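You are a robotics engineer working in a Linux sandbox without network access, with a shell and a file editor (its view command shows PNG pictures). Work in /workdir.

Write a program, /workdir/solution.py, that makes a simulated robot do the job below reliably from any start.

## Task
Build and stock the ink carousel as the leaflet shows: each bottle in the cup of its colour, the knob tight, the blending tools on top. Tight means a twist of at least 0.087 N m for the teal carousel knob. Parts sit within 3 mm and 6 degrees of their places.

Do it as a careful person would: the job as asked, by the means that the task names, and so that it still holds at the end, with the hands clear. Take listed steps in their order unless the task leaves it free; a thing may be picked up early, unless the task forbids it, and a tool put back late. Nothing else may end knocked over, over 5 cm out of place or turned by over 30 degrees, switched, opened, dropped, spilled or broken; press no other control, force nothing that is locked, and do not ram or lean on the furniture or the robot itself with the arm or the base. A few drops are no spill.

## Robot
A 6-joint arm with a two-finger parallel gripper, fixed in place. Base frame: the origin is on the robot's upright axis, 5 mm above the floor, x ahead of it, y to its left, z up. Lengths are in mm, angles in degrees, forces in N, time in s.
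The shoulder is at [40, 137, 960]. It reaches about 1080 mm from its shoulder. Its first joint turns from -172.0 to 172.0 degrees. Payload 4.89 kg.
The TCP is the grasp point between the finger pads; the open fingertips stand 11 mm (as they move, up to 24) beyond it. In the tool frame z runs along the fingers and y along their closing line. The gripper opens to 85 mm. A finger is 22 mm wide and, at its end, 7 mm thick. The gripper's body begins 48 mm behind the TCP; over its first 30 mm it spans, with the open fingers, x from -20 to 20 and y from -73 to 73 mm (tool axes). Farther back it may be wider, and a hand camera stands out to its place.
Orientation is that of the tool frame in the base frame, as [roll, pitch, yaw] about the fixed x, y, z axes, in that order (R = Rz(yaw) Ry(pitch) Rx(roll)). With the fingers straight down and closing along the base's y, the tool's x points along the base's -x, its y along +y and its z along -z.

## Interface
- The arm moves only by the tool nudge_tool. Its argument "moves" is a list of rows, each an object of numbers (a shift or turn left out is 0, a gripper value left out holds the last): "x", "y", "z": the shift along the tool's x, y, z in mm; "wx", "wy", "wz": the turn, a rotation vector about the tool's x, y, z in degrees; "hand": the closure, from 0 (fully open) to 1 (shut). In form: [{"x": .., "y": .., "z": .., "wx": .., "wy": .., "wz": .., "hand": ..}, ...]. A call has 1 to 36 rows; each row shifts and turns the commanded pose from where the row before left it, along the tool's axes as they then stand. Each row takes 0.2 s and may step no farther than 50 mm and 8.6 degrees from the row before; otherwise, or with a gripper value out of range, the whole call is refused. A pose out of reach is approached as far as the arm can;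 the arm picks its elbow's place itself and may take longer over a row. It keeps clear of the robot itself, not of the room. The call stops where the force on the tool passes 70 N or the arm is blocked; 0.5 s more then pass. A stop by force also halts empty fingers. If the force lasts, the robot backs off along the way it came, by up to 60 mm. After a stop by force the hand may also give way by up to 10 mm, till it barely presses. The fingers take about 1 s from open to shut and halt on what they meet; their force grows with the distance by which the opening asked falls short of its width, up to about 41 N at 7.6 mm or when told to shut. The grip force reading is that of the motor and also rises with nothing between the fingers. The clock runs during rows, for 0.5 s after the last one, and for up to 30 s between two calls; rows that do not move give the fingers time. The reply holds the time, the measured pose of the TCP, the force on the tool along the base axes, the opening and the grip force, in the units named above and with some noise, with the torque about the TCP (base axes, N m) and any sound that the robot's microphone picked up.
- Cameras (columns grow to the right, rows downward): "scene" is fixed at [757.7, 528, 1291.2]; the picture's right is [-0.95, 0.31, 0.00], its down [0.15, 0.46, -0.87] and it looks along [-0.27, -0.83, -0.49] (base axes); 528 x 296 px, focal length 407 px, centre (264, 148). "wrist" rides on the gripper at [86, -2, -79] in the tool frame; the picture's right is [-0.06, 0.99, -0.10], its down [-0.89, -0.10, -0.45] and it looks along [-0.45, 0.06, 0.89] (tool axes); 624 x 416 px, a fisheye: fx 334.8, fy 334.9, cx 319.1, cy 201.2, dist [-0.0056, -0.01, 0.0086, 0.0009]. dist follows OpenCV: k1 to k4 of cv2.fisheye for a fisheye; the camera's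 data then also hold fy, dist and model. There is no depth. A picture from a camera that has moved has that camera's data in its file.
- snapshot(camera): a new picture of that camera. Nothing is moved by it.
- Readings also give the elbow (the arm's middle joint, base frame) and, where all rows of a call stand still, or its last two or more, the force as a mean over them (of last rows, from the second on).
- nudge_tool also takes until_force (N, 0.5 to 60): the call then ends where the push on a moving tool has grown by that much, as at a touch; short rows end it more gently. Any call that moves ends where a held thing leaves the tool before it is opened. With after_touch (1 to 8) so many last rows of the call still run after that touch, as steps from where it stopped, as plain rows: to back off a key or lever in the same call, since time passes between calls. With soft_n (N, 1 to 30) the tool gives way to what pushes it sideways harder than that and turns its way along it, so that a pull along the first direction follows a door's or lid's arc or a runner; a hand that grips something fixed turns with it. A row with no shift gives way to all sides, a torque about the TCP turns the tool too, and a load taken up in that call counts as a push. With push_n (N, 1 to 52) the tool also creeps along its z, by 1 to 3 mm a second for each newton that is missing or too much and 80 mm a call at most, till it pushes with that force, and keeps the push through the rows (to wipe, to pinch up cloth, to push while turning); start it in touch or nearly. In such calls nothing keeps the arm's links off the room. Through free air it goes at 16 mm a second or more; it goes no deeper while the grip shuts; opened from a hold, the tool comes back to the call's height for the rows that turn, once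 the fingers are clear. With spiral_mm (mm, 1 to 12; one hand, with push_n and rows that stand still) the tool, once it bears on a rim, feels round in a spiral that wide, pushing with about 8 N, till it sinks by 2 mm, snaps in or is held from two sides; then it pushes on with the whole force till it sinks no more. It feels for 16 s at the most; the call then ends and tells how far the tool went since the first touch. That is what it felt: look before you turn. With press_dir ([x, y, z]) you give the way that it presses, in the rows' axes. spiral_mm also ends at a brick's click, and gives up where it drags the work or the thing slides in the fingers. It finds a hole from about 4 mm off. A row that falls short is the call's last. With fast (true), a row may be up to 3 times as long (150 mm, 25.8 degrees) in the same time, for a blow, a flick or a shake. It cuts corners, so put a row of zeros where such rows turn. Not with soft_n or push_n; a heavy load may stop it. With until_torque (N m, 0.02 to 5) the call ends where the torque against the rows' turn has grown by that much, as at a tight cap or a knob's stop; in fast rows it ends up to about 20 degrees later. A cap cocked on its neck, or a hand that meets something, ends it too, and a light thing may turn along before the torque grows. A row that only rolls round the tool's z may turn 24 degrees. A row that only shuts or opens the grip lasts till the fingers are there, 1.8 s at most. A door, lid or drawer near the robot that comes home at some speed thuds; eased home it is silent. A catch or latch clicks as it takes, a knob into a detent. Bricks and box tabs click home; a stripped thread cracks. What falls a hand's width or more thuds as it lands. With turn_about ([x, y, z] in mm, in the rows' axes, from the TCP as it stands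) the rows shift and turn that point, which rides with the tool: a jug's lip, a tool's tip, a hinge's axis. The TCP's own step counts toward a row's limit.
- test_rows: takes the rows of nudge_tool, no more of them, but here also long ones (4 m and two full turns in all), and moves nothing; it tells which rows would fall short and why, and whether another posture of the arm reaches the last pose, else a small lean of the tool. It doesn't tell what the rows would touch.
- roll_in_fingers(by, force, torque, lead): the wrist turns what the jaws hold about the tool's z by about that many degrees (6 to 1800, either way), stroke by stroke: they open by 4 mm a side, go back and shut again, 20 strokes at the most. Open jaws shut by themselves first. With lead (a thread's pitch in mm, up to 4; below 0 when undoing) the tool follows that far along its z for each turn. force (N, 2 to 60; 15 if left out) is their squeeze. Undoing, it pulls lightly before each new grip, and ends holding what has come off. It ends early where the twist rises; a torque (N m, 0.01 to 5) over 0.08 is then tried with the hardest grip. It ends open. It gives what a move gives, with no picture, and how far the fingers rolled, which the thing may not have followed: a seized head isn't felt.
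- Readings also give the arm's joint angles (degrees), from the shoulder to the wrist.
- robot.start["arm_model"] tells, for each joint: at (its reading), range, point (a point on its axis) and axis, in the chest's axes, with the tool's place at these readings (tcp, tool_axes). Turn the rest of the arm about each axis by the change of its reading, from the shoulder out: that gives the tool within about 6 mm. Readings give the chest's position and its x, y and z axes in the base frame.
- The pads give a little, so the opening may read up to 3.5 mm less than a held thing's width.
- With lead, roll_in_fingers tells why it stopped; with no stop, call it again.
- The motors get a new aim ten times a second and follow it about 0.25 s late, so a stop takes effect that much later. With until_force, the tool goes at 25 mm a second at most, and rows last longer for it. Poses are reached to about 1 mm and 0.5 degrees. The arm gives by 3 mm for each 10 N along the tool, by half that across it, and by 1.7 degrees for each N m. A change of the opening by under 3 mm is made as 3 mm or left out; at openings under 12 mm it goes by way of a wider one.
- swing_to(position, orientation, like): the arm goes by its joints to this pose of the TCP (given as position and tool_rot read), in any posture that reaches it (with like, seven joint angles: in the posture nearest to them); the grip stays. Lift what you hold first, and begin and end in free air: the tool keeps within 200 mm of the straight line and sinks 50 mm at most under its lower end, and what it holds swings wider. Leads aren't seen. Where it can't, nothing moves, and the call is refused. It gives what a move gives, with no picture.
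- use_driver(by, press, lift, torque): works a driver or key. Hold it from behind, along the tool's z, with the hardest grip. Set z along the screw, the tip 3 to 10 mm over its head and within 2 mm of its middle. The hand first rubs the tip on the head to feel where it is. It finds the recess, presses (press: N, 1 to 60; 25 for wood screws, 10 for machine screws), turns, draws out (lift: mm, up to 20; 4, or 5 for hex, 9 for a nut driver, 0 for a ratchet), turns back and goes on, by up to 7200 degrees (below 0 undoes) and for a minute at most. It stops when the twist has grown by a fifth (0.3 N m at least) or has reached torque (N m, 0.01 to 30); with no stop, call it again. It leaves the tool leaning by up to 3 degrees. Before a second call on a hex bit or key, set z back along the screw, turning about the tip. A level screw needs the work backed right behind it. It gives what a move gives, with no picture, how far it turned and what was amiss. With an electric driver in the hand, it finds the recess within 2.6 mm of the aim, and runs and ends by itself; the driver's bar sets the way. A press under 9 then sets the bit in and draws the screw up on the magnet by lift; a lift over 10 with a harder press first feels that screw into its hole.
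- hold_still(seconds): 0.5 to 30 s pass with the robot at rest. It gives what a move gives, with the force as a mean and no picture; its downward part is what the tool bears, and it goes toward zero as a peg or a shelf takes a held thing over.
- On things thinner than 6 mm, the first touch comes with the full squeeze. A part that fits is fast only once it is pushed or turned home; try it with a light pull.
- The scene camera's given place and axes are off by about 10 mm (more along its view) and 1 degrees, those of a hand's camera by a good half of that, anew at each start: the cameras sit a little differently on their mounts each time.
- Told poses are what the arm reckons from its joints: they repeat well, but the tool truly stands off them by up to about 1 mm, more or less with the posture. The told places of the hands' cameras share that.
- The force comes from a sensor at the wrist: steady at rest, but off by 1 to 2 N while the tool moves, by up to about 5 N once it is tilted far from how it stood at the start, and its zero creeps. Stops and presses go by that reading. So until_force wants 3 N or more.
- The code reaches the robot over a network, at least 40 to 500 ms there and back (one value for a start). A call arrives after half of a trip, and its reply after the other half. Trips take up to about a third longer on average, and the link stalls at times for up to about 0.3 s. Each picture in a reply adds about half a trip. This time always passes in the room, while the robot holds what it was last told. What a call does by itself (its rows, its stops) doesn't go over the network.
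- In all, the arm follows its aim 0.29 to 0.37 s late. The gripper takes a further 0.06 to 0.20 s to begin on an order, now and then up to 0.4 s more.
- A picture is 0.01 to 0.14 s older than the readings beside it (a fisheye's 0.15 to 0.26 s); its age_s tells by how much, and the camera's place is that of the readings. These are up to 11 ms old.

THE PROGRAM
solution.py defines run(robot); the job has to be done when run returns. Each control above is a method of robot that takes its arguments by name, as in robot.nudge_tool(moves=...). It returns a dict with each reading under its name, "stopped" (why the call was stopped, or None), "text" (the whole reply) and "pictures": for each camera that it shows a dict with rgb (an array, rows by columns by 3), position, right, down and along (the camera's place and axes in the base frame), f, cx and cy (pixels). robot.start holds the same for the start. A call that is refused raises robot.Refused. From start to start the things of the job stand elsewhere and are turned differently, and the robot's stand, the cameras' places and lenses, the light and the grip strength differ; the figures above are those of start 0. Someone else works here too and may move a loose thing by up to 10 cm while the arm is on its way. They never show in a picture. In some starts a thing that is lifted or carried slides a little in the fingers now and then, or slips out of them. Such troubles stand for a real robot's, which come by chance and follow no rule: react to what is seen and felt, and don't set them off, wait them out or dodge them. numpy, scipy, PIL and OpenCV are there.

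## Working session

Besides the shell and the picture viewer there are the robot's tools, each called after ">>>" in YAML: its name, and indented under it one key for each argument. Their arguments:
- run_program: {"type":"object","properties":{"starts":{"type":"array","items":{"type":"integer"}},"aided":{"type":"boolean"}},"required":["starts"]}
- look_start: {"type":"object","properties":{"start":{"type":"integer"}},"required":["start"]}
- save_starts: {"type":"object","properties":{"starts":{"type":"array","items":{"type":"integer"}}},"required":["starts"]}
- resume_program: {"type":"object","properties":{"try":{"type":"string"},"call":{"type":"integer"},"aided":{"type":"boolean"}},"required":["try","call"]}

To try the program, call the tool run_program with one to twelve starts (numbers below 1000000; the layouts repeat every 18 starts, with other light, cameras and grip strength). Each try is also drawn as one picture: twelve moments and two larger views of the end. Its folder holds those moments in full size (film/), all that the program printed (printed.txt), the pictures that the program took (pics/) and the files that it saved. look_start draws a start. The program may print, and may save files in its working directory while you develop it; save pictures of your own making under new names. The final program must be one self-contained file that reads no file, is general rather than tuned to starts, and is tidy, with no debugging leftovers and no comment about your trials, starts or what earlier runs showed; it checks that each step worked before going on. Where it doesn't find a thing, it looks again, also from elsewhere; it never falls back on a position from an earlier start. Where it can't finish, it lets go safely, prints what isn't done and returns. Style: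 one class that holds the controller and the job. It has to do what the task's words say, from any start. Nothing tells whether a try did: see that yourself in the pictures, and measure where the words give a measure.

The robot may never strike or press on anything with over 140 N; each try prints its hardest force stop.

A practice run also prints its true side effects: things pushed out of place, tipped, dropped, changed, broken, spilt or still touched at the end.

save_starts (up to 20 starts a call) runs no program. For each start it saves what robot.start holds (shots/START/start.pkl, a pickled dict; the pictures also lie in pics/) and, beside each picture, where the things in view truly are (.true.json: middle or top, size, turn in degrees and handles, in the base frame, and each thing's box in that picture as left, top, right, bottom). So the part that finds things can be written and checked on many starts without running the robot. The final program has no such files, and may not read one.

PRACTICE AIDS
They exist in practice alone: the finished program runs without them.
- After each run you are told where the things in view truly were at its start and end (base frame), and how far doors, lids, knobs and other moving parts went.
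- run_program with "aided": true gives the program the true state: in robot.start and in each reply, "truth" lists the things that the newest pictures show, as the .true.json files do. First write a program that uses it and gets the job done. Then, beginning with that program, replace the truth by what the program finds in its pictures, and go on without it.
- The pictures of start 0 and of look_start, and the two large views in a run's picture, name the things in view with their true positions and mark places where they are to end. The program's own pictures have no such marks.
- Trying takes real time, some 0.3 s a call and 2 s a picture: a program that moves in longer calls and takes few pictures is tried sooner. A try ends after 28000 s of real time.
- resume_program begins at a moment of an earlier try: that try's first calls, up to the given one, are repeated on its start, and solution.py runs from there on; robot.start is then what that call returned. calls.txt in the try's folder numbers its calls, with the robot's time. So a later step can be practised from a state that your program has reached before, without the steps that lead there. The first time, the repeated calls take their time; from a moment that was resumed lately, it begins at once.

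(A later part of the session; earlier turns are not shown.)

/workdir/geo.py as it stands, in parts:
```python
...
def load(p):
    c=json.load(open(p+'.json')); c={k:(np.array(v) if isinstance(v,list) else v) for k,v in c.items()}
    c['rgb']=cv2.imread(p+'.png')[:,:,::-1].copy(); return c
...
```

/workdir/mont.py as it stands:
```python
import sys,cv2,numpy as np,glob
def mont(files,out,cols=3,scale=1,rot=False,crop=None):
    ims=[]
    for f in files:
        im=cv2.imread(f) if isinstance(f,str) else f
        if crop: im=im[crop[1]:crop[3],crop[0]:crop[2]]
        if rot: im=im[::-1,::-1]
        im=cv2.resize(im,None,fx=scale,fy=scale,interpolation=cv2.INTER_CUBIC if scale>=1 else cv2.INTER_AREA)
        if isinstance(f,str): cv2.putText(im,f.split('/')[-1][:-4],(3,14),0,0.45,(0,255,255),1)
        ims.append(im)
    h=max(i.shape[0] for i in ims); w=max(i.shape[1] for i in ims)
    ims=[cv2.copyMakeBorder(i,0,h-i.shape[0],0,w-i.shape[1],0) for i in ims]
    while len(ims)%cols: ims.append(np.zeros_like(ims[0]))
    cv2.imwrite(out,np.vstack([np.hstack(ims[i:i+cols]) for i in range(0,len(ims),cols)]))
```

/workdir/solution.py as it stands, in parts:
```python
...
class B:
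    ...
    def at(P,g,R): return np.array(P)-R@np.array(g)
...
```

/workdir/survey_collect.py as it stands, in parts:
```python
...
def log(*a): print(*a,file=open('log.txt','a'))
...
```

```bash
cd /workdir && cat meas.py m1.py && cat solution.py && cat survey_collect.py && ls runs runs/007_start0 shots
```

```text
import numpy as np, cv2, pickle
from scipy.spatial.transform import Rotation as Rot
from scipy.optimize import least_squares
from geo import *
from mont import mont
L=pickle.load(open('runs/006_start0/log.pkl','rb'))
def corr(c,x):
    A=np.array([c['right'],c['down'],c['along']]).T
    A2=A@Rot.from_rotvec(x[3:6],degrees=True).as_matrix()
    d=dict(c,position=c['position']+A@x[:3],right=A2[:,0],down=A2[:,1],along=A2[:,2])
    if len(x)>6: d.update(f=c['f']+x[6],fy=c['fy']+x[6],cx=c['cx']+x[7],cy=c['cy']+x[8])
    return d
# tubes: (cx,cy,rin,rout,z0,z1)
def inside(T,P):
    m=np.zeros(P.shape[:-1],bool)
    for cx,cy,ri,ro,z0,z1 in T:
        r=np.hypot(P[...,0]-cx,P[...,1]-cy); m|=(r>ri+.05)&(r<ro-.05)&(P[...,2]>z0+.02)&(P[...,2]<z1-.02)
    return m
def idx(T,C):
    out=[]
    for i,t in enumerate(T):
        for a in (2,3):
            for b in (4,5):
                if t[a]<=0: continue
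                n=int(12+t[a]*1.5)
                out+=[(i,a,b,p) for p in np.arange(n)*2*np.pi/n]
    I=np.array(out); P,_=pts(T,I)
    d=C-P; d/=np.linalg.norm(d,axis=1,keepdims=True)
    v=~inside(T,P[:,None]+d[:,None]*np.r_[0.3,0.6,np.arange(1,90,1.)][None,:,None]).any(1)
    return I[v]
def pts(T,I):
    T=np.array(T); i,a,b=I[:,:3].astype(int).T; p=I[:,3]; r=T[i,a]
    return np.c_[T[i,0]+r*np.cos(p),T[i,1]+r*np.sin(p),T[i,b]],np.c_[-np.sin(p),np.cos(p),0*p]
def match(c,P,Tn,sig):
    uv=proj(c,P); t=proj(c,P+0.1*Tn)-uv; t/=np.linalg.norm(t,axis=1,keepdims=True); n=np.c_[-t[:,1],t[:,0]]
    o=np.arange(-3*sig-1,3*sig+1.01,0.25); im=cv2.GaussianBlur(c['rgb'].astype(np.float32),(0,0),0.6)
    S=0
    for k in (-1,0,1):
        q=(uv[:,None]+k*t[:,None]+n[:,None]*o[None,:,None]).astype(np.float32)
        S=S+cv2.remap(im,q[...,0],q[...,1],cv2.INTER_CUBIC)/3
    g=np.linalg.norm(S[:,4:]-S[:,:-4],axis=2); o=o[2:-2]
    pk=(g[:,1:-1]>g[:,:-2])&(g[:,1:-1]>=g[:,2:])&(g[:,1:-1]>6)
    sc=pk*np.sqrt(g[:,1:-1])*np.exp(-o[1:-1]**2/2/sig**2); j=sc.argmax(1); ok=sc.max(1)>0
    return uv+n*o[1:-1][j][:,None],n,ok
def fit(views,fn,x0,cal,fitcal=False,sigs=(5,4,3,2,1.5,1,1,0.7,0.7)):
    x=np.r_[x0,cal] if fitcal else np.array(x0,float); k=len(x0)
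    for sig in sigs:
        cl=x[k:] if fitcal else cal; M=[]
        for c in views:
            cc=corr(c,cl); T=fn(x[:k]); I=idx(T,cc['position']); P,Tn=pts(T,I); q,n,ok=match(cc,P,Tn,sig); M.append((c,I[ok],q[ok],n[ok]))
        def res(x):
            cl=x[k:] if fitcal else cal; T=fn(x[:k])
            return np.concatenate([((proj(corr(c,cl),pts(T,I)[0])-q)*n).sum(1) for c,I,q,n in M])
        r=least_squares(res,x,loss='cauchy',f_scale=sig/2,max_nfev=8); x=r.x
    print('medres',np.median(abs(r.fun)))
    i=0
    for c,I,q,n in M:
        e=r.fun[i:i+len(I)]; i+=len(I); g=abs(e)<1.2; print('  shift',np.linalg.lstsq(n[g],e[g],rcond=None)[0].round(2),np.median(abs(e)).round(2),end='')
    print()
    return x
def draw(c,T,cal,z=4):
    cc=corr(c,cal); P,_=pts(T,idx(T,cc['position'])); uv=proj(cc,P)
    im=cv2.resize(c['rgb'][:,:,::-1],None,fx=z,fy=z,interpolation=cv2.INTER_CUBIC); q=((uv+.5)*z).astype(int)
    for p in q: cv2.circle(im,tuple(map(int,p)),1,(255,255,0),-1)
    a=np.maximum(q.min(0)-20,0); b=q.max(0)+20
    return im[a[1]:b[1],a[0]:b[0]]
def tray(x,N=10):
    X,Y,Z,yaw,Rp,hp,Rc,ri,ro,hc,rh,rH,hh=x
    return [(X,Y,rh,Rp,Z,Z+hp),(X,Y,rh,rH,Z+hp,Z+hh)]+[(X+Rc*np.cos(a),Y+Rc*np.sin(a),ri,ro,Z+hp,Z+hc) for a in np.radians(yaw+360/N*np.arange(N))]
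from meas import *
np.set_printoptions(suppress=True,precision=2,linewidth=200)
c=L[12]
cups=np.array([[284,126],[191,190],[155,297],[191,404],[281,470],[391,469],[480,404],[514,298],[482,195],[395,128]])/2+[160,50]
P=onz(c,cups,749); m=P.mean(0); print(m,np.linalg.norm(P-m,axis=1),np.degrees(np.arctan2(*(P-m)[:,1::-1].T)))
yaw=np.degrees(np.arctan2(*(P-m)[0,1::-1]))
x0=np.array([m[0],m[1],735,yaw,80,3,62,13,15.5,14,5,12,34])
sc=np.linalg.norm(P-m,axis=1).mean()/62; x0[4:]*=sc
x=fit([c],lambda y:tray(np.r_[y[:4],y[4],3,62,y[5:7],14,y[7:9],34]),x0[[0,1,2,3,4,7,8,10,11]],np.zeros(6),sigs=(3,2,2,1,1))
print(x)
x0=np.r_[x[:4],x[4],3,62,x[5:7],14,x[7:9],34]
A=np.array([c['right'],c['down'],c['along']]); cal=np.r_[A@(np.array([286,-641,735])-x0[:3]),0,0,0]; x0[:3]=[286,-641,735]
x=fit(L[7:16],lambda y:tray(np.r_[y,x0[4:]]),x0[:4],cal,True,sigs=(5,4,4,3,3,2)); x0[:4]=x[:4]; cal=x[4:]
x=fit(L[7:16],tray,x0,cal,True,sigs=(3,2,1.5,1,1,.7,.7)); print(x)
np.save('cal0.npy',x[13:])
mont([draw(c,tray(x[:13]),x[13:],2) for c in L[7:16]],'v/a.png',3)
x=fit(L[7:16],tray,x[:13],np.r_[x[13:],0,0,0],True,sigs=(1,.7,.7)); print(x)
import numpy as np, cv2, pickle
from scipy.spatial.transform import Rotation as Rot
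def down(psi,pitch=0):
    a=np.radians(psi)
    R=np.array([[-np.cos(a),-np.sin(a),0],[-np.sin(a),np.cos(a),0],[0,0,-1]]).T
    return R@Rot.from_euler('y',-pitch,degrees=True).as_matrix()
class B:
    def __init__(s,robot):
        s.r=robot; s.take(robot.start); s.p=s.mp.copy(); s.R=s.mR.copy()
    def take(s,rep):
        s.last=rep; s.mp=np.array(rep['position'],float); s.mR=Rot.from_euler('xyz',rep['tool_rot'],degrees=True).as_matrix()
    def sync(s): s.p=s.mp.copy(); s.R=s.mR.copy()
    def go(s,p,R=None,hand=None,step=45,rest=0,**kw):
        p=np.array(p,float); R=s.R if R is None else R
        w=Rot.from_matrix(s.R.T@R).as_rotvec(degrees=True)
        n=max(1,int(np.ceil(max(np.linalg.norm(p-s.p)/step,np.linalg.norm(w)/8))))
        rows=[]; Rc=s.R.copy(); d=(p-s.p)/n
        for i in range(n):
            t=Rc.T@d; row=dict(x=t[0],y=t[1],z=t[2],wx=w[0]/n,wy=w[1]/n,wz=w[2]/n)
            row={k:float(v) for k,v in row.items()}
            if hand is not None: row['hand']=hand
            rows.append(row); Rc=Rc@Rot.from_rotvec(w/n,degrees=True).as_matrix()
        rows+=[{'x':0.0}]*rest
        for i in range(0,len(rows),36):
            rep=s.r.nudge_tool(moves=rows[i:i+36],**kw); s.take(rep)
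            if rep['stopped']: break
        s.p=p; s.R=R
        log('go',np.round(p,1),'->',rep['position'],rep['tool_rot'],'F',rep['force'],'T',rep['torque'],'w',rep['grip_width'],rep['grasp_force'],rep['stopped'],rep['clock'],list(rep['pictures']))
        if rep['stopped'] or np.linalg.norm(s.mp-s.p)>5: log('   !!',[l for l in rep['text'].split('\n') if l.split(':')[0] not in ('clock','position','tool_rot','force','torque','grip_width','grasp_force','elbow','chest position','chest axes')]); s.sync()
        return rep
    def hand(s,h,rest=0):
        rep=s.r.nudge_tool(moves=[{'hand':h}]+[{'x':0.0}]*rest); s.take(rep)
        log('hand',h,'->',rep['position'],'F',rep['force'],'w',rep['grip_width'],rep['grasp_force'],rep['stopped'],rep['clock'])
        return rep
    def snap(s,c='wrist'):
        rep=s.r.snapshot(camera=c); s.log=getattr(s,'log',[])+[dict(rep['pictures'][c],name=c,p=s.mp,R=s.mR,w=s.last['grip_width'])]; pickle.dump(s.log,open('log.pkl','wb')); return rep
def log(*a): print(*a,file=open('log.txt','a'))
def run(robot):
    b=B(robot)
    pol=lambda r,a,z:np.array([r*np.cos(np.radians(a)),r*np.sin(np.radians(a)),z])
    b.go(pol(650,-60,1050),down(-60))
    def test(poses):
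        p,R=b.p,b.R; rows=[]
        for q,S in poses:
            t=R.T@(q-p); w=Rot.from_matrix(R.T@S).as_rotvec(degrees=True); p,R=q,S
            rows.append(dict(zip(('x','y','z','wx','wy','wz'),map(float,np.r_[t,w]))))
        return robot.test_rows(moves=rows)
    log(test([(pol(700,-70,900),down(-70))]))
    for z in (770,900,1050):
        for r in (550,650,750,850,950,1030):
            log(z,r,test([(pol(r,-85,z),down(-85))]+[(pol(r,a,z),down(-85)) for a in range(-92,-112,-1)])['text'][:170])
    for z in (770,900,1050):
        log(z,test([(pol(r,-80,z),down(-80)) for r in range(960,1150,10)])['text'][:400])
    log(test([(pol(750,-104,780),down(-70))]))
    s=0.943; Z=735.2; post=np.array([523.7,-291.8,Z])
    def at(P,g,R): return np.array(P)-R@np.array(g)
    W=lambda w:1-w/85.2
    R=down(-35,38); g=[7.0,0,21.3]
    ring=np.array([395.6,-307.9,Z+5.2])
    b.go(at(ring+[0,0,200],g,R),R,W(44)); b.go(at(ring+[0,0,20],g,R),rest=1); b.snap()
    b.go(at(ring,g,R),step=4,until_force=5); b.snap()
    b.hand(W(28),1); b.snap()
    b.go(b.p+[0,0,200],rest=1); b.snap()
    b.go(at(post+[0,0,200],g,R)); b.go(at(post+[0,0,172*s+9],g,R),rest=1); b.snap(); b.snap('scene')
    for z in (160,152,146,140,120,90,60,40,25,10):
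        rep=b.go(at(post+[0,0,z],g,R),step=2,until_force=5); b.snap()
        if rep['stopped']: break
    b.snap('scene')
    b.hand(W(44),1); b.snap()
    b.go(b.p+[0,0,200],rest=1); b.snap()
import numpy as np, cv2, pickle
from scipy.spatial.transform import Rotation as Rot
def down(psi,pitch=0):
    a=np.radians(psi)
    R=np.array([[-np.cos(a),-np.sin(a),0],[-np.sin(a),np.cos(a),0],[0,0,-1]]).T
    return R@Rot.from_euler('y',-pitch,degrees=True).as_matrix()
class B:
    def __init__(s,robot):
        s.r=robot; s.take(robot.start); s.p=s.mp.copy(); s.R=s.mR.copy()
    def take(s,rep):
        s.last=rep; s.mp=np.array(rep['position'],float); s.mR=Rot.from_euler('xyz',rep['tool_rot'],degrees=True).as_matrix()
    def sync(s): s.p=s.mp.copy(); s.R=s.mR.copy()
    def go(s,p,R=None,hand=None,step=45,rest=0,**kw):
        p=np.array(p,float); R=s.R if R is None else R
        w=Rot.from_matrix(s.R.T@R).as_rotvec(degrees=True)
        n=max(1,int(np.ceil(max(np.linalg.norm(p-s.p)/step,np.linalg.norm(w)/8))))
        rows=[]; Rc=s.R.copy(); d=(p-s.p)/n
        for i in range(n):
            t=Rc.T@d; row=dict(x=t[0],y=t[1],z=t[2],wx=w[0]/n,wy=w[1]/n,wz=w[2]/n)
            row={k:float(v) for k,v in row.items()}
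            if hand is not None: row['hand']=hand
            rows.append(row); Rc=Rc@Rot.from_rotvec(w/n,degrees=True).as_matrix()
        rows+=[{'x':0.0}]*rest
        for i in range(0,len(rows),36):
            rep=s.r.nudge_tool(moves=rows[i:i+36],**kw); s.take(rep)
            if rep['stopped']: break
        s.p=p; s.R=R
        log('go',np.round(p,1),'->',rep['position'],rep['tool_rot'],'F',rep['force'],'T',rep['torque'],'w',rep['grip_width'],rep['grasp_force'],rep['stopped'],rep['clock'],list(rep['pictures']))
        if rep['stopped'] or np.linalg.norm(s.mp-s.p)>5: log('   !!',[l for l in rep['text'].split('\n') if l.split(':')[0] not in ('clock','position','tool_rot','force','torque','grip_width','grasp_force','elbow','chest position','chest axes')]); s.sync()
        return rep
    def hand(s,h,rest=0):
        rep=s.r.nudge_tool(moves=[{'hand':h}]+[{'x':0.0}]*rest); s.take(rep)
        log('hand',h,'->',rep['position'],'F',rep['force'],'w',rep['grip_width'],rep['grasp_force'],rep['stopped'],rep['clock'])
        return rep
    def snap(s,c='wrist'):
        rep=s.r.snapshot(camera=c); s.log=getattr(s,'log',[])+[dict(rep['pictures'][c],name=c,p=s.mp,R=s.mR,w=s.last['grip_width'])]; pickle.dump(s.log,open('log.pkl','wb')); return rep
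def log(*a): print(*a,file=open('log.txt','a'))
def run(robot):
    b=B(robot)
    def view(p,psi,pitch):
        b.go(p,down(psi,pitch),rest=1); return b.snap()
    c=robot.start['pictures']['scene']; P=c['position']+c['along']*(740-c['position'][2])/c['along'][2]
    az0=np.degrees(np.arctan2(P[1],P[0])); az=np.degrees(np.arctan2(b.p[1],b.p[0]))
    pol=lambda r,a,z:[r*np.cos(np.radians(a)),r*np.sin(np.radians(a)),z]
    b.go([b.p[0],b.p[1],1090])
    sg=1 if az<az0 else -1
    b.go(pol(600,(az+az0-sg*60)/2,1090),down((az+az0-sg*60)/2))
    for a in (-60,-36,-12,12,36,60): view(pol(600,az0+sg*a,1090),az0+sg*a,0)
    for a in (48,24,0,-24,-48): view(pol(790,az0+sg*a,1090),az0+sg*a,-10)
    T=np.array([t for t in robot.start['truth'] if t['name']=='large carousel tray'][0]['centre']); az=np.degrees(np.arctan2(T[1],T[0]))
    b.go([T[0],T[1],1090],down(az))
    for psi,pitch in ((0,-22),(-60,0),(60,0),(0,30)):
        R=down(az+psi,pitch); al=R@np.array([-0.44,0,0.9]); view(T-al*230-R@np.array([81,0,-77.]),az+psi,pitch)
    pickle.dump(robot.start['truth'],open('truth.pkl','wb'))
runs:
002_start1
003_start0
005_start0
006_start0
007_start0
007_start1
007_start10
007_start11
007_start2
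007_start3
007_start4
007_start5
007_start6
007_start7
007_start8
007_start9
008_start12
008_start13
008_start14
008_start15
008_start16
008_start17
009_start0

runs/007_start0:
calls.txt
film
film.png
log.pkl
log.txt
pics
printed.txt
solution.py
truth.pkl

shots:
0
1
10
11
12
13
14
15
16
17
18
19
2
20
21
22
26
29
3
30
34
36
37
38
39
4
40
5
54
55
6
7
8
9
```

View /workdir/start0/pics/000_scene.png

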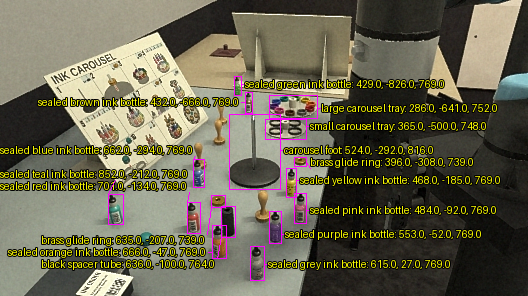

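```bash
cd /workdir && python -c "
import pickle,numpy as np
from mont import mont
L=pickle.load(open('runs/007_start0/log.pkl','rb'))
print(L[0].keys())
mont([c['rgb'][:,:,::-1].copy() for c in L[1:5]+L[7:9]],'v/a.png',2,1)
for t in pickle.load(open('runs/007_start0/truth.pkl','rb')): print(t)
s=pickle.load(open('shots/0/start.pkl','rb'))
print(s.keys()); print(s['arm_model'])
"; cat runs/009_start0/log.txt | tail -22
```

```text
dict_keys(['position', 'right', 'down', 'along', 'f', 'cx', 'cy', 'fy', 'dist', 'model', 'age_s', 'rgb', 'name', 'p', 'R', 'w'])
{'name': 'carousel foot', 'centre': [524.0, -292.0, 816.0], 'size': [128.0, 128.0, 162.0], 'yaw': 66.0, 'tilt': 0, 'foot_top_z': [735.0, 897.0]}
{'name': 'large carousel tray', 'centre': [286.0, -641.0, 752.0], 'size': [160.0, 160.0, 34.0], 'yaw': -137.0, 'tilt': 0, 'foot_top_z': [735.0, 769.0]}
{'name': 'black spacer tube', 'centre': [636.0, -100.0, 764.0], 'size': [25.0, 25.0, 59.0], 'yaw': -161.0, 'tilt': 0, 'foot_top_z': [735.0, 793.0]}
{'name': 'small carousel tray', 'centre': [365.0, -500.0, 748.0], 'size': [125.0, 125.0, 26.0], 'yaw': -110.0, 'tilt': 0, 'foot_top_z': [735.0, 761.0]}
{'name': 'brass glide ring', 'centre': [635.0, -207.0, 739.0], 'size': [32.0, 32.0, 8.0], 'yaw': -93.0, 'tilt': 0, 'foot_top_z': [735.0, 743.0]}
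{'name': 'brass glide ring', 'centre': [396.0, -308.0, 739.0], 'size': [32.0, 32.0, 8.0], 'yaw': -24.0, 'tilt': 0, 'foot_top_z': [735.0, 743.0]}
{'name': 'sealed red ink bottle', 'centre': [701.0, -134.0, 769.0], 'size': [24.0, 24.0, 68.0], 'yaw': 41.0, 'tilt': 0, 'foot_top_z': [735.0, 803.0]}
{'name': 'sealed orange ink bottle', 'centre': [666.0, -47.0, 769.0], 'size': [24.0, 24.0, 68.0], 'yaw': 0.0, 'tilt': 0, 'foot_top_z': [735.0, 803.0]}
{'name': 'sealed yellow ink bottle', 'centre': [468.0, -185.0, 769.0], 'size': [24.0, 24.0, 68.0], 'yaw': 106.0, 'tilt': 0, 'foot_top_z': [735.0, 803.0]}
{'name': 'sealed green ink bottle', 'centre': [429.0, -826.0, 769.0], 'size': [24.0, 24.0, 68.0], 'yaw': -140.0, 'tilt': 0, 'foot_top_z': [735.0, 803.0]}
{'name': 'sealed teal ink bottle', 'centre': [852.0, -212.0, 769.0], 'size': [24.0, 24.0, 68.0], 'yaw': 62.0, 'tilt': 0, 'foot_top_z': [735.0, 803.0]}
{'name': 'sealed blue ink bottle', 'centre': [662.0, -294.0, 769.0], 'size': [24.0, 24.0, 68.0], 'yaw': 109.0, 'tilt': 0, 'foot_top_z': [735.0, 803.0]}
{'name': 'sealed purple ink bottle', 'centre': [553.0, -52.0, 769.0], 'size': [24.0, 24.0, 68.0], 'yaw': -92.0, 'tilt': 0, 'foot_top_z': [735.0, 803.0]}
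{'name': 'sealed pink ink bottle', 'centre': [484.0, -92.0, 769.0], 'size': [24.0, 24.0, 68.0], 'yaw': 34.0, 'tilt': 0, 'foot_top_z': [735.0, 803.0]}
{'name': 'sealed brown ink bottle', 'centre': [432.0, -666.0, 769.0], 'size': [24.0, 24.0, 68.0], 'yaw': 32.0, 'tilt': 0, 'foot_top_z': [735.0, 803.0]}
{'name': 'sealed grey ink bottle', 'centre': [615.0, 27.0, 769.0], 'size': [24.0, 24.0, 68.0], 'yaw': 164.0, 'tilt': 0, 'foot_top_z': [735.0, 803.0]}
dict_keys(['stopped', 'text', 'clock', 'position', 'tool_rot', 'force', 'torque', 'grip_width', 'grasp_force', 'joint angles', 'elbow', 'chest position', 'chest axes', 'pictures', 'arm_model'])
{'at': [8.33, 2.62, 0.0, 107.79, 110.43, 90.0, 8.36], 'range': [[-170.0, 170.0], [-95.0, 112.0], [0.0, 0.0], [2.0, 164.0], [-66.0, 273.0], [-170.0, 170.0], [-175.0, 175.0]], 'point': [[60.0, 0.0, 0.0], [40.0, 136.5, 0.0], [40.0, 136.5, 0.0], [78.2, 9.7, 424.6], [441.7, 63.0, 287.9], [423.3, 188.6, 287.9], [522.3, 203.1, 187.9]], 'axis': [[0.0, 0.0, 1.0], [-0.1449, 0.9894, 0.0], [0.0, 0.0, 0.0], [-0.1449, 0.9894, 0.0], [0.1449, -0.9894, 0.0], [-0.9894, -0.1449, -0.0004], [0.0004, 0.0001, -1.0]], 'slides': [False, False, False, False, False, False, False], 'tcp': [522.4, 203.1, 45.9], 'tool_axes': [[-1.0, 0.0005, -0.0004], [0.0005, 1.0, 0.0001], [0.0004, 0.0001, -1.0]]}
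1050 550 would fall short: row 5, 6, 7, 8, 9, 10, 11, 12, 13, 14, 15, 16, 17, 18, 19, 20, 21 (row 5: the arm would meet the robot's body; short by 5.0 mm and 0.0 degrees; no clear
1050 650 would fall short: row 2, 3, 4, 5, 6, 7, 8, 9, 10, 11, 12, 13, 14, 15, 16, 17, 18, 19, 20, 21 (row 2: the arm would meet the robot's body; short by 4.0 mm and 0.0 degrees;
1050 750 would fall short: row 10, 11, 12, 13, 14, 15, 16, 17, 18, 19, 20, 21 (row 10: the arm would meet the robot's body; short by 6.0 mm and 0.0 degrees; no clear posture reach
1050 850 would fall short: row 9, 10, 11, 12, 13, 14, 15, 16, 17, 18, 19, 20, 21 (row 9: joint 3 at its end (1 is at the shoulder); short by 8.0 mm and 0.0 degrees; no clear postu
1050 950 would fall short: row 1, 2, 3, 4, 5, 6, 7, 8, 9, 10, 11, 12, 13, 14, 15, 16, 17, 18, 19, 20, 21 (row 1: joint 3 at its end (1 is at the shoulder); short by 109.0 mm and 6
1050 1030 would fall short: row 1, 2, 3, 4, 5, 6, 7, 8, 9, 10, 11, 12, 13, 14, 15, 16, 17, 18, 19, 20, 21 (row 1: joint 3 at its end (1 is at the shoulder); short by 197.0 mm and 9
770 would fall short: row 1, 2, 3, 4, 5, 6, 7, 8, 9, 10, 11, 12, 13, 14, 15, 16, 17, 18, 19 (row 1: joint 3 at its end (1 is at the shoulder); short by 37.0 mm and 1.0 degrees; no clear posture reaches the last pose from here)
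900 would fall short: row 1, 2, 3, 4, 5, 6, 7, 8, 9, 10, 11, 12, 13, 14, 15, 16, 17, 18, 19 (row 1: joint 3 at its end (1 is at the shoulder); short by 59.0 mm and 2.0 degrees; no clear posture reaches the last pose from here)
1050 would fall short: row 1, 2, 3, 4, 5, 6, 7, 8, 9, 10, 11, 12, 13, 14, 15, 16, 17, 18, 19 (row 1: joint 3 at its end (1 is at the shoulder); short by 109.0 mm and 5.0 degrees; no clear posture reaches the last pose from here)
{'stopped': None, 'text': 'every row is in reach', 'every row is in reach': '', 'truth': [{'name': 'carousel foot', 'centre': [524.0, -292.0, 816.0], 'size': [128.0, 128.0, 162.0], 'yaw': 66.0, 'tilt': 0, 'foot_top_z': [735.0, 897.0]}, {'name': 'large carousel tray', 'centre': [286.0, -641.0, 752.0], 'size': [160.0, 160.0, 34.0], 'yaw': -137.0, 'tilt': 0, 'foot_top_z': [735.0, 769.0]}, {'name': 'black spacer tube', 'centre': [636.0, -100.0, 764.0], 'size': [25.0, 25.0, 59.0], 'yaw': -161.0, 'tilt': 0, 'foot_top_z': [735.0, 793.0]}, {'name': 'small carousel tray', 'centre': [365.0, -500.0, 748.0], 'size': [125.0, 125.0, 26.0], 'yaw': -110.0, 'tilt': 0, 'foot_top_z': [735.0, 761.0]}, {'name': 'brass glide ring', 'centre': [635.0, -207.0, 739.0], 'size': [32.0, 32.0, 8.0], 'yaw': -93.0, 'tilt': 0, 'foot_top_z': [735.0, 743.0]}, {'name': 'brass glide ring', 'centre': [396.0, -308.0, 739.0], 'size': [32.0, 32.0, 8.0], 'yaw': -24.0, 'tilt': 0, 'foot_top_z': [735.0, 743.0]}, {'name': 'sealed red ink bottle', 'centre': [701.0, -134.0, 769.0], 'size': [24.0, 24.0, 68.0], 'yaw': 41.0, 'tilt': 0, 'foot_top_z': [735.0, 803.0]}, {'name': 'sealed orange ink bottle', 'centre': [666.0, -47.0, 769.0], 'size': [24.0, 24.0, 68.0], 'yaw': 0.0, 'tilt': 0, 'foot_top_z': [735.0, 803.0]}, {'name': 'sealed yellow ink bottle', 'centre': [468.0, -185.0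, 769.0], 'size': [24.0, 24.0, 68.0], 'yaw': 106.0, 'tilt': 0, 'foot_top_z': [735.0, 803.0]}, {'name': 'sealed green ink bottle', 'centre': [429.0, -826.0, 769.0], 'size': [24.0, 24.0, 68.0], 'yaw': -140.0, 'tilt': 0, 'foot_top_z': [735.0, 803.0]}, {'name': 'sealed teal ink bottle', 'centre': [852.0, -212.0, 769.0], 'size': [24.0, 24.0, 68.0], 'yaw': 62.0, 'tilt': 0, 'foot_top_z': [735.0, 803.0]}, {'name': 'sealed blue ink bottle', 'centre': [662.0, -294.0, 769.0], 'size': [24.0, 24.0, 68.0], 'yaw': 109.0, 'tilt': 0, 'foot_top_z': [735.0, 803.0]}, {'name': 'sealed purple ink bottle', 'centre': [553.0, -52.0, 769.0], 'size': [24.0, 24.0, 68.0], 'yaw': -92.0, 'tilt': 0, 'foot_top_z': [735.0, 803.0]}, {'name': 'sealed pink ink bottle', 'centre': [484.0, -92.0, 769.0], 'size': [24.0, 24.0, 68.0], 'yaw': 34.0, 'tilt': 0, 'foot_top_z': [735.0, 803.0]}, {'name': 'sealed brown ink bottle', 'centre': [432.0, -666.0, 769.0], 'size': [24.0, 24.0, 68.0], 'yaw': 32.0, 'tilt': 0, 'foot_top_z': [735.0, 803.0]}, {'name': 'sealed grey ink bottle', 'centre': [615.0, 27.0, 769.0], 'size': [24.0, 24.0, 68.0], 'yaw': 164.0, 'tilt': 0, 'foot_top_z': [735.0, 803.0]}], 'pictures': {}}
go [ 389.4 -303.5  961.5] -> [390.6, -302.8, 962.0] [-179.7, 38.1, 145.0] F [1.3, -1.2, 0.1] T [0.16, 0.18, 0.05] w 43.9 0.1 None 16.1 []
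go [ 389.4 -303.5  781.5] -> [390.2, -303.7, 781.8] [-179.9, 37.9, 144.8] F [1.2, -1.4, -0.3] T [0.17, 0.13, 0.07] w 43.9 0.1 None 18.1 []
go [ 389.4 -303.5  761.5] -> [390.4, -303.4, 761.7] [-179.9, 37.9, 144.8] F [0.5, -0.9, 0.3] T [0.14, 0.11, 0.07] w 43.9 0.1 None 20.7 []
hand 0.6713615023474179 -> [390.4, -303.4, 761.8] F [0.6, -1.2, 0.7] w 31.2 19.7 None 22.9
go [ 389.4 -303.5  961.5] -> [390.1, -303.2, 961.9] [180.0, 37.9, 144.8] F [0.6, -1.1, -1.2] T [0.12, 0.07, 0.07] w 31.2 19.7 None 25.7 []
go [ 517.5 -287.4  956.3] -> [518.5, -286.8, 956.8] [180.0, 37.9, 144.8] F [0.9, -0.8, -1.0] T [0.07, 0.09, 0.04] w 31.2 19.4 None 27.9 []
go [ 517.5 -287.4  927.5] -> [518.6, -286.8, 927.7] [180.0, 37.9, 144.8] F [1.3, -1.0, -1.4] T [0.09, 0.12, 0.05] w 31.2 19.7 None 29.4 []
go [ 517.5 -287.4  916.3] -> [518.6, -287.2, 916.7] [180.0, 37.9, 144.8] F [1.0, -0.5, -0.6] T [0.07, 0.13, 0.04] w 31.2 19.2 None 32.8 []
go [ 517.5 -287.4  908.3] -> [518.2, -287.4, 912.1] [180.0, 37.9, 144.8] F [0.9, -0.8, -0.8] T [0.1, 0.12, 0.04] w 31.2 19.3 stopped in row 4: the force on the tool changed by as much as was asked; the commanded pose now lies on the row's line, as far along as the tool got 35.3 []
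   !! ['joint angles: [-50.9, 11.3, 0.0, 137.1, 185.2, 80.5, -12.5]', "joints allow a turn about the tool's z of: [180.0, -160.0]", "stopped in row 4: the force on the tool changed by as much as was asked; the commanded pose now lies on the row's line, as far along as the tool got"]
hand 0.4835680751173709 -> [518.2, -287.5, 912.2] F [0.7, -0.9, -0.5] w 43.7 0.0 None 38.3
go [ 518.2 -287.4 1112.1] -> [519.0, -286.8, 1112.1] [180.0, 37.9, 144.8] F [0.4, -1.3, -0.5] T [0.13, 0.06, 0.09] w 43.7 0.1 None 41.1 []
```

View /workdir/v/a.png

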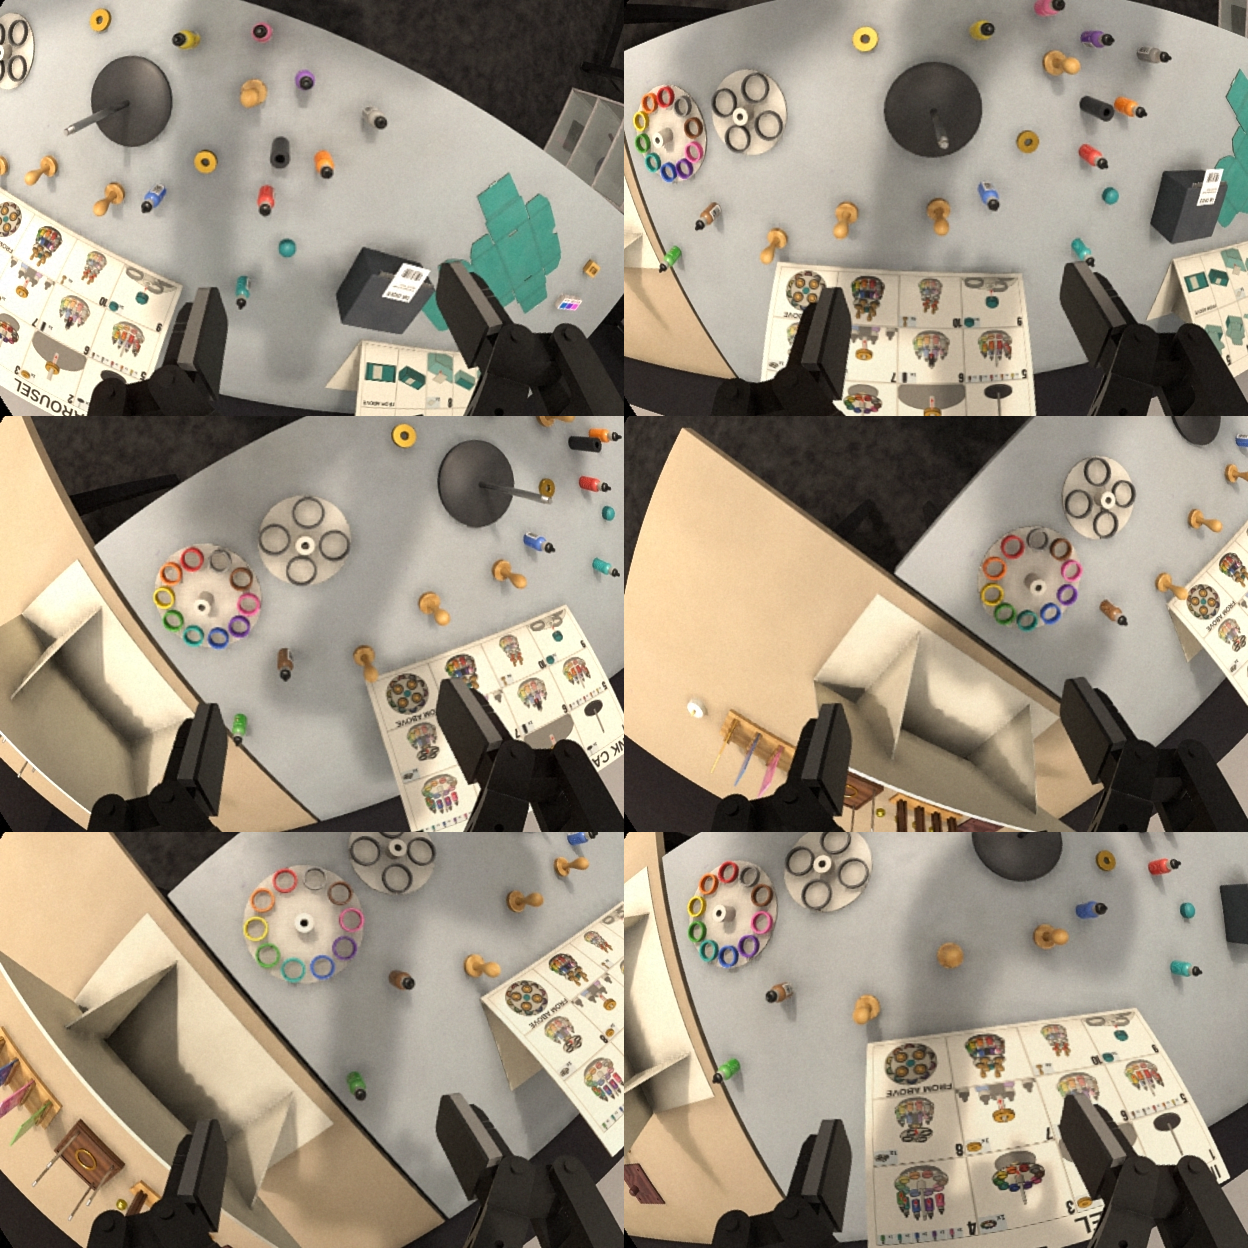

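```bash
cd /workdir && cat > devbase.py <<'EOF'
import numpy as np, cv2, pickle
from scipy.spatial.transform import Rotation as Rot
def log(*a): print(*a,file=open('log.txt','a'))
def down(psi,pitch=0):
    a=np.radians(psi)
    R=np.array([[-np.cos(a),-np.sin(a),0],[-np.sin(a),np.cos(a),0],[0,0,-1]]).T
    return R@Rot.from_euler('y',-pitch,degrees=True).as_matrix()
SK=('clock','position','tool_rot','force','torque','grip_width','grasp_force','elbow','chest position','chest axes','joint angles',"joints allow a turn about the tool's z of")
W=lambda w:float(np.clip(1-w/85.2,0,1))
class B:
    def __init__(s,robot):
        s.r=robot; s.take(robot.start); s.p=s.mp.copy(); s.R=s.mR.copy(); s.n=0; s.pics=[]
    def take(s,rep,tag=None):
        s.last=rep; s.mp=np.array(rep['position'],float); s.mR=Rot.from_euler('xyz',rep['tool_rot'],degrees=True).as_matrix()
        if tag: s.n+=1; log(s.n,tag,rep['position'],rep['tool_rot'],'F',rep['force'],'w',rep['grip_width'],rep['grasp_force'],rep['clock'],[l[:260] for l in rep['text'].split('\n') if l.split(':')[0] not in SK])
    def sync(s): s.p=s.mp.copy(); s.R=s.mR.copy()
    def go(s,p,R=None,hand=None,step=45,rest=0,**kw):
        p=np.array(p,float); R=s.R if R is None else R
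        w=Rot.from_matrix(s.R.T@R).as_rotvec(degrees=True)
        n=max(1,int(np.ceil(max(np.linalg.norm(p-s.p)/step,np.linalg.norm(w)/8))))
        rows=[]; Rc=s.R.copy(); d=(p-s.p)/n
        for i in range(n):
            t=Rc.T@d; row=dict(x=t[0],y=t[1],z=t[2],wx=w[0]/n,wy=w[1]/n,wz=w[2]/n)
            row={k:float(v) for k,v in row.items()}
            if hand is not None: row['hand']=hand
            rows.append(row); Rc=Rc@Rot.from_rotvec(w/n,degrees=True).as_matrix()
        rows+=[{'x':0.0}]*rest
        for i in range(0,len(rows),36):
            rep=s.r.nudge_tool(moves=rows[i:i+36],**kw); s.take(rep,'go %s'%np.round(p,1))
            if rep['stopped']: break
        if rep['stopped']:
            u=d/np.linalg.norm(d); s.p=s.p+u*(u@(s.mp-s.p))
        elif 'out of reach' in rep['text']: s.sync()
        else: s.p=p; s.R=R
        return rep
    def fine(s,p):
        s.go(p,rest=1)
        for i in range(3):
            e=p-s.mp
            if np.linalg.norm(e[:2])<0.35: break
            t=s.p+e; s.go(t+[0,0,3]); s.go(t)
    def hand(s,w,rest=0):
        rep=s.r.nudge_tool(moves=[{'hand':W(w)}]+[{'x':0.0}]*rest); s.take(rep,'hand %s'%w); return rep
    def snap(s,c='wrist'):
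        rep=s.r.snapshot(camera=c); s.n+=1; s.pics.append(dict(rep['pictures'][c],name=c,p=s.mp,R=s.mR,w=s.last['grip_width'])); return rep
    def done(s): pickle.dump(s.pics,open('log.pkl','wb'))
EOF
cat devbase.py > solution.py; cat >> solution.py <<'EOF'
def run(robot):
    b=B(robot)
    s=0.943; Z=735.2; post=np.array([523.7,-291.8,Z]); up=np.array([0,0,1.])
    def truth(rep,name): log('   TRUTH',[(t['name'],t['centre'],t['yaw'],t['tilt']) for t in rep.get('truth',[]) if name in t['name'] or 'foot' in t['name']])
    def thread(xy,gz,psi,pitch,g,wo,wc,zend,name,psi2=None):
        R=down(psi,pitch); at=lambda P:np.array(P)+[0,0,gz]-R@np.array(g)
        P=np.r_[xy,Z]
        b.go([b.p[0],b.p[1],1000]); b.go(np.r_[at(P)[:2],1000],R,W(wo)); b.fine(at(P+up*15))
        b.go(b.p-up*15,step=4,until_force=5,rest=3); b.snap()
        b.hand(wc,1); off=b.mp-P
        b.go(b.p+up*200,rest=3); truth(b.snap(),name)
        b.go(post+off+up*200); b.fine(post+off+up*(172*s+6)); truth(b.snap(),name)
        for k in range(4):
            rep=b.go(np.r_[b.p[:2],Z+off[2]+zend-3],step=4,until_force=5); truth(b.snap(),name)
            log('bottom at',b.mp[2]-off[2]-Z)
            if b.mp[2]-off[2]-Z<zend+3: break
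            rep=robot.nudge_tool(moves=[{'x':0.0}]*3,push_n=6,spiral_mm=2,press_dir=list(map(float,R.T@-up))); b.take(rep,'spiral'); b.sync(); truth(b.snap(),name)
        b.snap('scene')
        b.hand(wo,1); b.snap()
        b.go(b.p-R[:,2]*40); b.go(b.p+[0,0,200],rest=1); truth(b.snap(),name)
    thread([395.6,-307.9],5.2,-35,38,[7,0,21.3],44,26,15*s,'ring')
    thread([286.2,-641.2],26,-55,38,[3,0,14],44,10,24*s,'large')
    b.done()
EOF
```

```text
(no output)
```

>>> run_program:
  starts: [0]
  aided: true

```text
start 0: the program ran to its end; ended at 112 s after 60 calls; force stops 0; side effects: none; picture: runs/010_start0/film.png
truly, at the start (base frame, mm): carousel foot middle [524.0, -292.0, 816.0], turned 66.0 degrees; large carousel tray middle [286.0, -641.0, 752.0], turned -137.0 degrees; black spacer tube middle [636.0, -100.0, 764.0], turned -161.0 degrees; small carousel tray middle [365.0, -500.0, 748.0], turned -110.0 degrees; brass glide ring middle [635.0, -207.0, 739.0], turned -93.0 degrees; brass glide ring middle [396.0, -308.0, 739.0], turned -24.0 degrees; sealed red ink bottle middle [701.0, -134.0, 769.0], turned 41.0 degrees; sealed orange ink bottle middle [666.0, -47.0, 769.0], turned 0.0 degrees; sealed yellow ink bottle middle [468.0, -185.0, 769.0], turned 106.0 degrees; sealed green ink bottle middle [429.0, -826.0, 769.0], turned -140.0 degrees; sealed teal ink bottle middle [852.0, -212.0, 769.0], turned 62.0 degrees; sealed blue ink bottle middle [662.0, -294.0, 769.0], turned 109.0 degrees; sealed purple ink bottle middle [553.0, -52.0, 769.0], turned -92.0 degrees; sealed pink ink bottle middle [484.0, -92.0, 769.0], turned 34.0 degrees; sealed brown ink bottle middle [432.0, -666.0, 769.0], turned 32.0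 degrees; sealed grey ink bottle middle [615.0, 27.0, 769.0], turned 164.0 degrees
truly, at the end (base frame, mm): carousel foot middle [524.0, -292.0, 816.0], turned 66.0 degrees; large carousel tray middle [524.0, -292.0, 775.0], turned -137.0 degrees; black spacer tube middle [636.0, -100.0, 764.0], turned -161.0 degrees; small carousel tray middle [365.0, -500.0, 748.0], turned -110.0 degrees; brass glide ring middle [635.0, -207.0, 739.0], turned -93.0 degrees; sealed red ink bottle middle [701.0, -134.0, 769.0], turned 41.0 degrees; sealed orange ink bottle middle [666.0, -47.0, 769.0], turned 0.0 degrees; sealed yellow ink bottle middle [468.0, -185.0, 769.0], turned 106.0 degrees; sealed green ink bottle middle [429.0, -826.0, 769.0], turned -140.0 degrees; sealed teal ink bottle middle [852.0, -212.0, 769.0], turned 62.0 degrees; sealed blue ink bottle middle [662.0, -294.0, 769.0], turned 109.0 degrees; sealed purple ink bottle middle [553.0, -52.0, 769.0], turned -92.0 degrees; sealed pink ink bottle middle [484.0, -92.0, 769.0], turned 34.0 degrees; sealed brown ink bottle middle [432.0, -666.0, 769.0], turned 32.0 degrees; sealed grey ink bottle middle [615.0, 27.0, 769.0], turned 164.0 degrees; wooden blending tool middle [647.0, -367.0, 771.0], turned 75.0 degrees
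```

```bash
cd /workdir && cut -c1-330 runs/010_start0/log.txt | sed "s/stopped in row.*tool got/STOP/; s/('carousel foot', \[524.0, -292.0, 816.0\], 66.0, 0)//" ; ls runs/010_start0/pics | grep png | tr '\n' ' '
```

```text
1 go [ 522.3  202.9 1000. ] [522.5, 203.0, 1000.1] [-180.0, 0.0, 179.9] F [-0.2, -0.3, 0.1] w 85.2 0.0 1.1 []
2 go [ 389.4 -303.5 1000. ] [390.0, -303.4, 999.6] [-180.0, 38.0, 145.1] F [0.9, -0.6, 0.0] w 43.9 0.1 4.6 []
3 go [ 389.4 -303.5  776.5] [390.6, -303.3, 776.5] [-179.9, 38.0, 145.2] F [1.2, -0.9, 0.1] w 43.9 0.1 6.8 []
4 go [ 388.2 -303.8  779.5] [389.4, -303.5, 779.3] [-180.0, 37.9, 145.2] F [0.7, -1.1, -0.5] w 43.9 0.0 8.1 []
5 go [ 388.2 -303.8  776.5] [389.2, -303.7, 776.7] [-179.9, 38.0, 145.2] F [0.8, -0.8, -0.2] w 43.9 0.1 9.3 []
6 go [ 388.2 -303.8  761.5] [389.4, -303.9, 761.3] [180.0, 38.0, 145.2] F [1.1, -0.8, -0.4] w 43.9 0.1 11.7 ['mean force: [1.09, -0.86, -0.32]']
8 hand 26 [389.4, -303.9, 761.3] [180.0, 38.0, 145.2] F [1.2, -0.9, -0.2] w 31.7 23.7 14.1 ['mean force: [0.99, -0.9, -0.29]']
9 go [ 388.2 -303.8  961.5] [388.6, -303.8, 961.4] [-180.0, 37.9, 145.2] F [1.5, -0.8, -0.9] w 31.2 22.2 16.7 ['mean force: [1.15, -0.81, -0.99]']
   TRUTH [, ('brass glide ring', [635.0, -207.0, 739.0], -93.0, 0), ('brass glide ring', [395.0, -308.0, 938.0], -21.0, 1)]
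11 go [ 517.5 -287.8  961.3] [518.3, -287.5, 960.9] [-179.9, 37.9, 145.2] F [0.4, -1.0, -1.0] w 31.2 22.0 18.9 []
12 go [ 517.5 -287.8  929.5] [518.1, -287.4, 929.5] [180.0, 38.0, 145.2] F [0.3, -1.1, -1.1] w 31.2 21.9 20.4 []
13 go [ 516.9 -288.2  932.5] [518.0, -288.6, 932.4] [180.0, 38.0, 145.2] F [0.8, -0.5, -0.9] w 31.2 22.1 21.6 []
14 go [ 516.9 -288.2  929.5] [518.0, -288.4, 928.9] [-180.0, 37.9, 145.2] F [0.7, -1.1, -1.1] w 31.2 21.3 22.8 []
15 go [ 516.4 -287.6  933.1] [517.4, -287.4, 933.3] [180.0, 38.0, 145.2] F [0.4, -1.3, -1.0] w 31.2 22.4 24.0 []
16 go [ 516.4 -287.6  930.1] [517.4, -287.2, 929.9] [180.0, 37.9, 145.2] F [0.9, -1.0, -0.7] w 31.2 21.5 25.2 []
17 go [ 516.5 -288.2  932.7] [517.2, -288.2, 932.4] [180.0, 38.0, 145.2] F [0.7, -0.4, -1.2] w 31.2 22.4 26.5 []
18 go [ 516.5 -288.2  929.7] [517.2, -288.0, 929.0] [-180.0, 37.9, 145.2] F [0.2, -1.1, -0.9] w 31.2 22.1 27.7 []
   TRUTH [, ('brass glide ring', [635.0, -207.0, 739.0], -93.0, 0), ('brass glide ring', [523.0, -292.0, 906.0], -21.0, 1)]
20 go [ 516.5 -288.2  772.4] [517.5, -288.0, 912.1] [-180.0, 37.9, 145.2] F [0.7, -0.6, -0.9] w 31.2 22.4 30.6 ["STOP"]
   TRUTH [, ('brass glide ring', [635.0, -207.0, 739.0], -93.0, 0), ('brass glide ring', [524.0, -292.0, 889.0], -21.0, 1)]
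bottom at 150.80000000000007
22 spiral [517.5, -288.2, 832.7] [-180.0, 38.0, 145.2] F [0.1, -0.9, -1.1] w 31.2 22.1 44.2 ['mean force: [0.56, -0.85, -0.73]']
   TRUTH [, ('brass glide ring', [635.0, -207.0, 739.0], -93.0, 0), ('brass glide ring', [524.0, -292.0, 810.0], -21.0, 1)]
24 go [ 517.5 -288.2  772.4] [517.9, -287.9, 777.2] [-180.0, 38.0, 145.2] F [0.6, -1.0, 0.3] w 31.2 22.1 49.0 ["STOP"]
   TRUTH [, ('brass glide ring', [635.0, -207.0, 739.0], -93.0, 0), ('brass glide ring', [524.0, -292.0, 754.0], -21.0, 1)]
bottom at 15.900000000000091
27 hand 44 [517.9, -287.9, 777.2] [-180.0, 38.0, 145.2] F [0.9, -0.9, 0.1] w 44.4 0.0 51.8 ['mean force: [0.87, -0.89, -0.03]']
29 go [ 497.3 -274.1  808.7] [498.5, -273.9, 808.3] [180.0, 38.0, 145.1] F [0.3, -0.4, -0.7] w 44.4 0.0 53.8 []
30 go [ 497.3 -274.1 1008.7] [498.0, -274.1, 1008.8] [180.0, 37.9, 145.2] F [1.3, -1.1, -1.0] w 44.4 0.0 56.1 []
   TRUTH [, ('brass glide ring', [635.0, -207.0, 739.0], -93.0, 0), ('brass glide ring', [524.0, -292.0, 754.0], -21.0, 0)]
32 go [ 497.3 -274.1 1000. ] [498.0, -274.3, 999.9] [180.0, 38.0, 145.2] F [0.3, -1.3, 0.5] w 44.4 0.1 58.0 []
33 go [ 282.6 -636.1 1000. ] [282.1, -636.5, 999.2] [179.6, 37.8, 124.7] F [0.7, -0.5, -0.5] w 44.4 0.0 61.1 []
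34 go [ 282.6 -636.1  789.1] [282.8, -635.9, 788.4] [179.7, 37.8, 124.7] F [1.3, -0.8, -0.2] w 44.4 0.0 63.4 []
35 go [ 282.6 -636.1  774.1] [282.9, -636.1, 774.0] [179.7, 37.8, 124.7] F [1.4, -1.2, 0.0] w 44.4 0.1 65.8 ['mean force: [1.38, -1.12, 0.14]']
37 hand 10 [282.9, -636.1, 774.1] [179.7, 37.8, 124.7] F [1.4, -0.9, 0.7] w 24.5 40.5 68.4 ['mean force: [1.53, -1.09, 0.35]']
38 go [ 282.6 -636.1  974.1] [282.9, -636.2, 973.5] [179.7, 37.8, 124.7] F [1.0, -0.5, -1.6] w 24.5 41.0 71.0 ['mean force: [0.62, -0.47, -1.69]']
   TRUTH [, ('large carousel tray', [286.0, -641.0, 951.0], -137.0, 0)]
40 go [ 520.4 -286.7  974.1] [520.6, -286.6, 973.5] [179.9, 38.0, 124.7] F [0.4, -1.1, -1.1] w 24.5 41.0 74.7 []
41 go [ 520.4 -286.7  942.3] [520.8, -286.6, 942.1] [179.8, 38.0, 124.7] F [1.0, -1.0, -1.3] w 24.5 41.0 76.1 []
42 go [ 520.  -286.8  945.5] [520.7, -287.4, 945.2] [179.9, 38.0, 124.7] F [0.8, -1.5, -1.5] w 24.5 41.3 77.3 []
43 go [ 520.  -286.8  942.5] [520.7, -287.3, 941.7] [179.9, 38.0, 124.7] F [1.1, -1.1, -1.6] w 24.5 40.8 78.5 []
44 go [ 519.7 -286.2  946.1] [520.1, -286.3, 945.5] [179.9, 38.0, 124.7] F [0.7, -1.1, -1.5] w 24.5 40.9 79.8 []
45 go [ 519.7 -286.2  943.1] [520.3, -286.1, 943.1] [179.9, 38.0, 124.7] F [0.6, -1.5, -1.8] w 24.5 40.8 81.0 []
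46 go [ 519.8 -286.8  945.3] [520.0, -287.5, 944.8] [179.8, 38.0, 124.7] F [1.1, -0.8, -2.1] w 24.5 40.9 82.2 []
47 go [ 519.8 -286.8  942.3] [520.2, -287.5, 941.9] [179.9, 38.0, 124.7] F [0.9, -0.8, -1.3] w 24.5 41.2 83.5 []
   TRUTH [, ('large carousel tray', [524.0, -292.0, 920.0], -138.0, 0)]
49 go [ 519.8 -286.8  793.7] [520.5, -287.9, 924.4] [179.8, 38.0, 124.7] F [0.5, -1.0, -0.6] w 24.5 41.1 86.3 ["STOP"]
   TRUTH [, ('large carousel tray', [524.0, -293.0, 902.0], -138.0, 0)]
bottom at 150.29999999999995
51 spiral [520.7, -287.6, 844.8] [179.9, 38.0, 124.7] F [0.6, -0.7, -1.1] w 24.5 40.7 99.9 ['mean force: [0.69, -0.72, -1.09]']
   TRUTH [, ('large carousel tray', [524.0, -292.0, 823.0], -137.0, 0)]
53 go [ 520.7 -287.6  793.7] [520.8, -287.5, 797.4] [179.8, 38.0, 124.7] F [0.2, -1.0, 0.4] w 24.0 40.2 104.2 ["STOP"]
   TRUTH [, ('large carousel tray', [524.0, -292.0, 776.0], -137.0, 0)]
bottom at 23.299999999999955
56 hand 44 [520.8, -287.5, 797.4] [179.8, 38.0, 124.7] F [0.3, -1.0, -0.1] w 44.4 0.1 107.2 ['mean force: [0.25, -0.93, -0.38]']
58 go [ 506.6 -267.4  828.9] [506.4, -267.2, 828.5] [179.8, 38.0, 124.7] F [0.9, -1.8, -0.6] w 44.4 0.1 109.0 []
59 go [ 506.6 -267.4 1028.9] [506.7, -267.0, 1028.7] [179.8, 38.0, 124.7] F [1.2, -1.3, 0.0] w 44.4 0.0 111.3 []
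   TRUTH [, ('large carousel tray', [524.0, -292.0, 775.0], -137.0, 0)]
000_scene.png 000_wrist.png 008_wrist.png 012_wrist.png 023_wrist.png 026_wrist.png 029_wrist.png 031_wrist.png 033_scene.png 035_wrist.png 039_wrist.png 045_wrist.png 049_wrist.png 060_wrist.png 063_wrist.png 066_wrist.png 068_wrist.png 069_scene.png 071_wrist.png 075_wrist.png 
```

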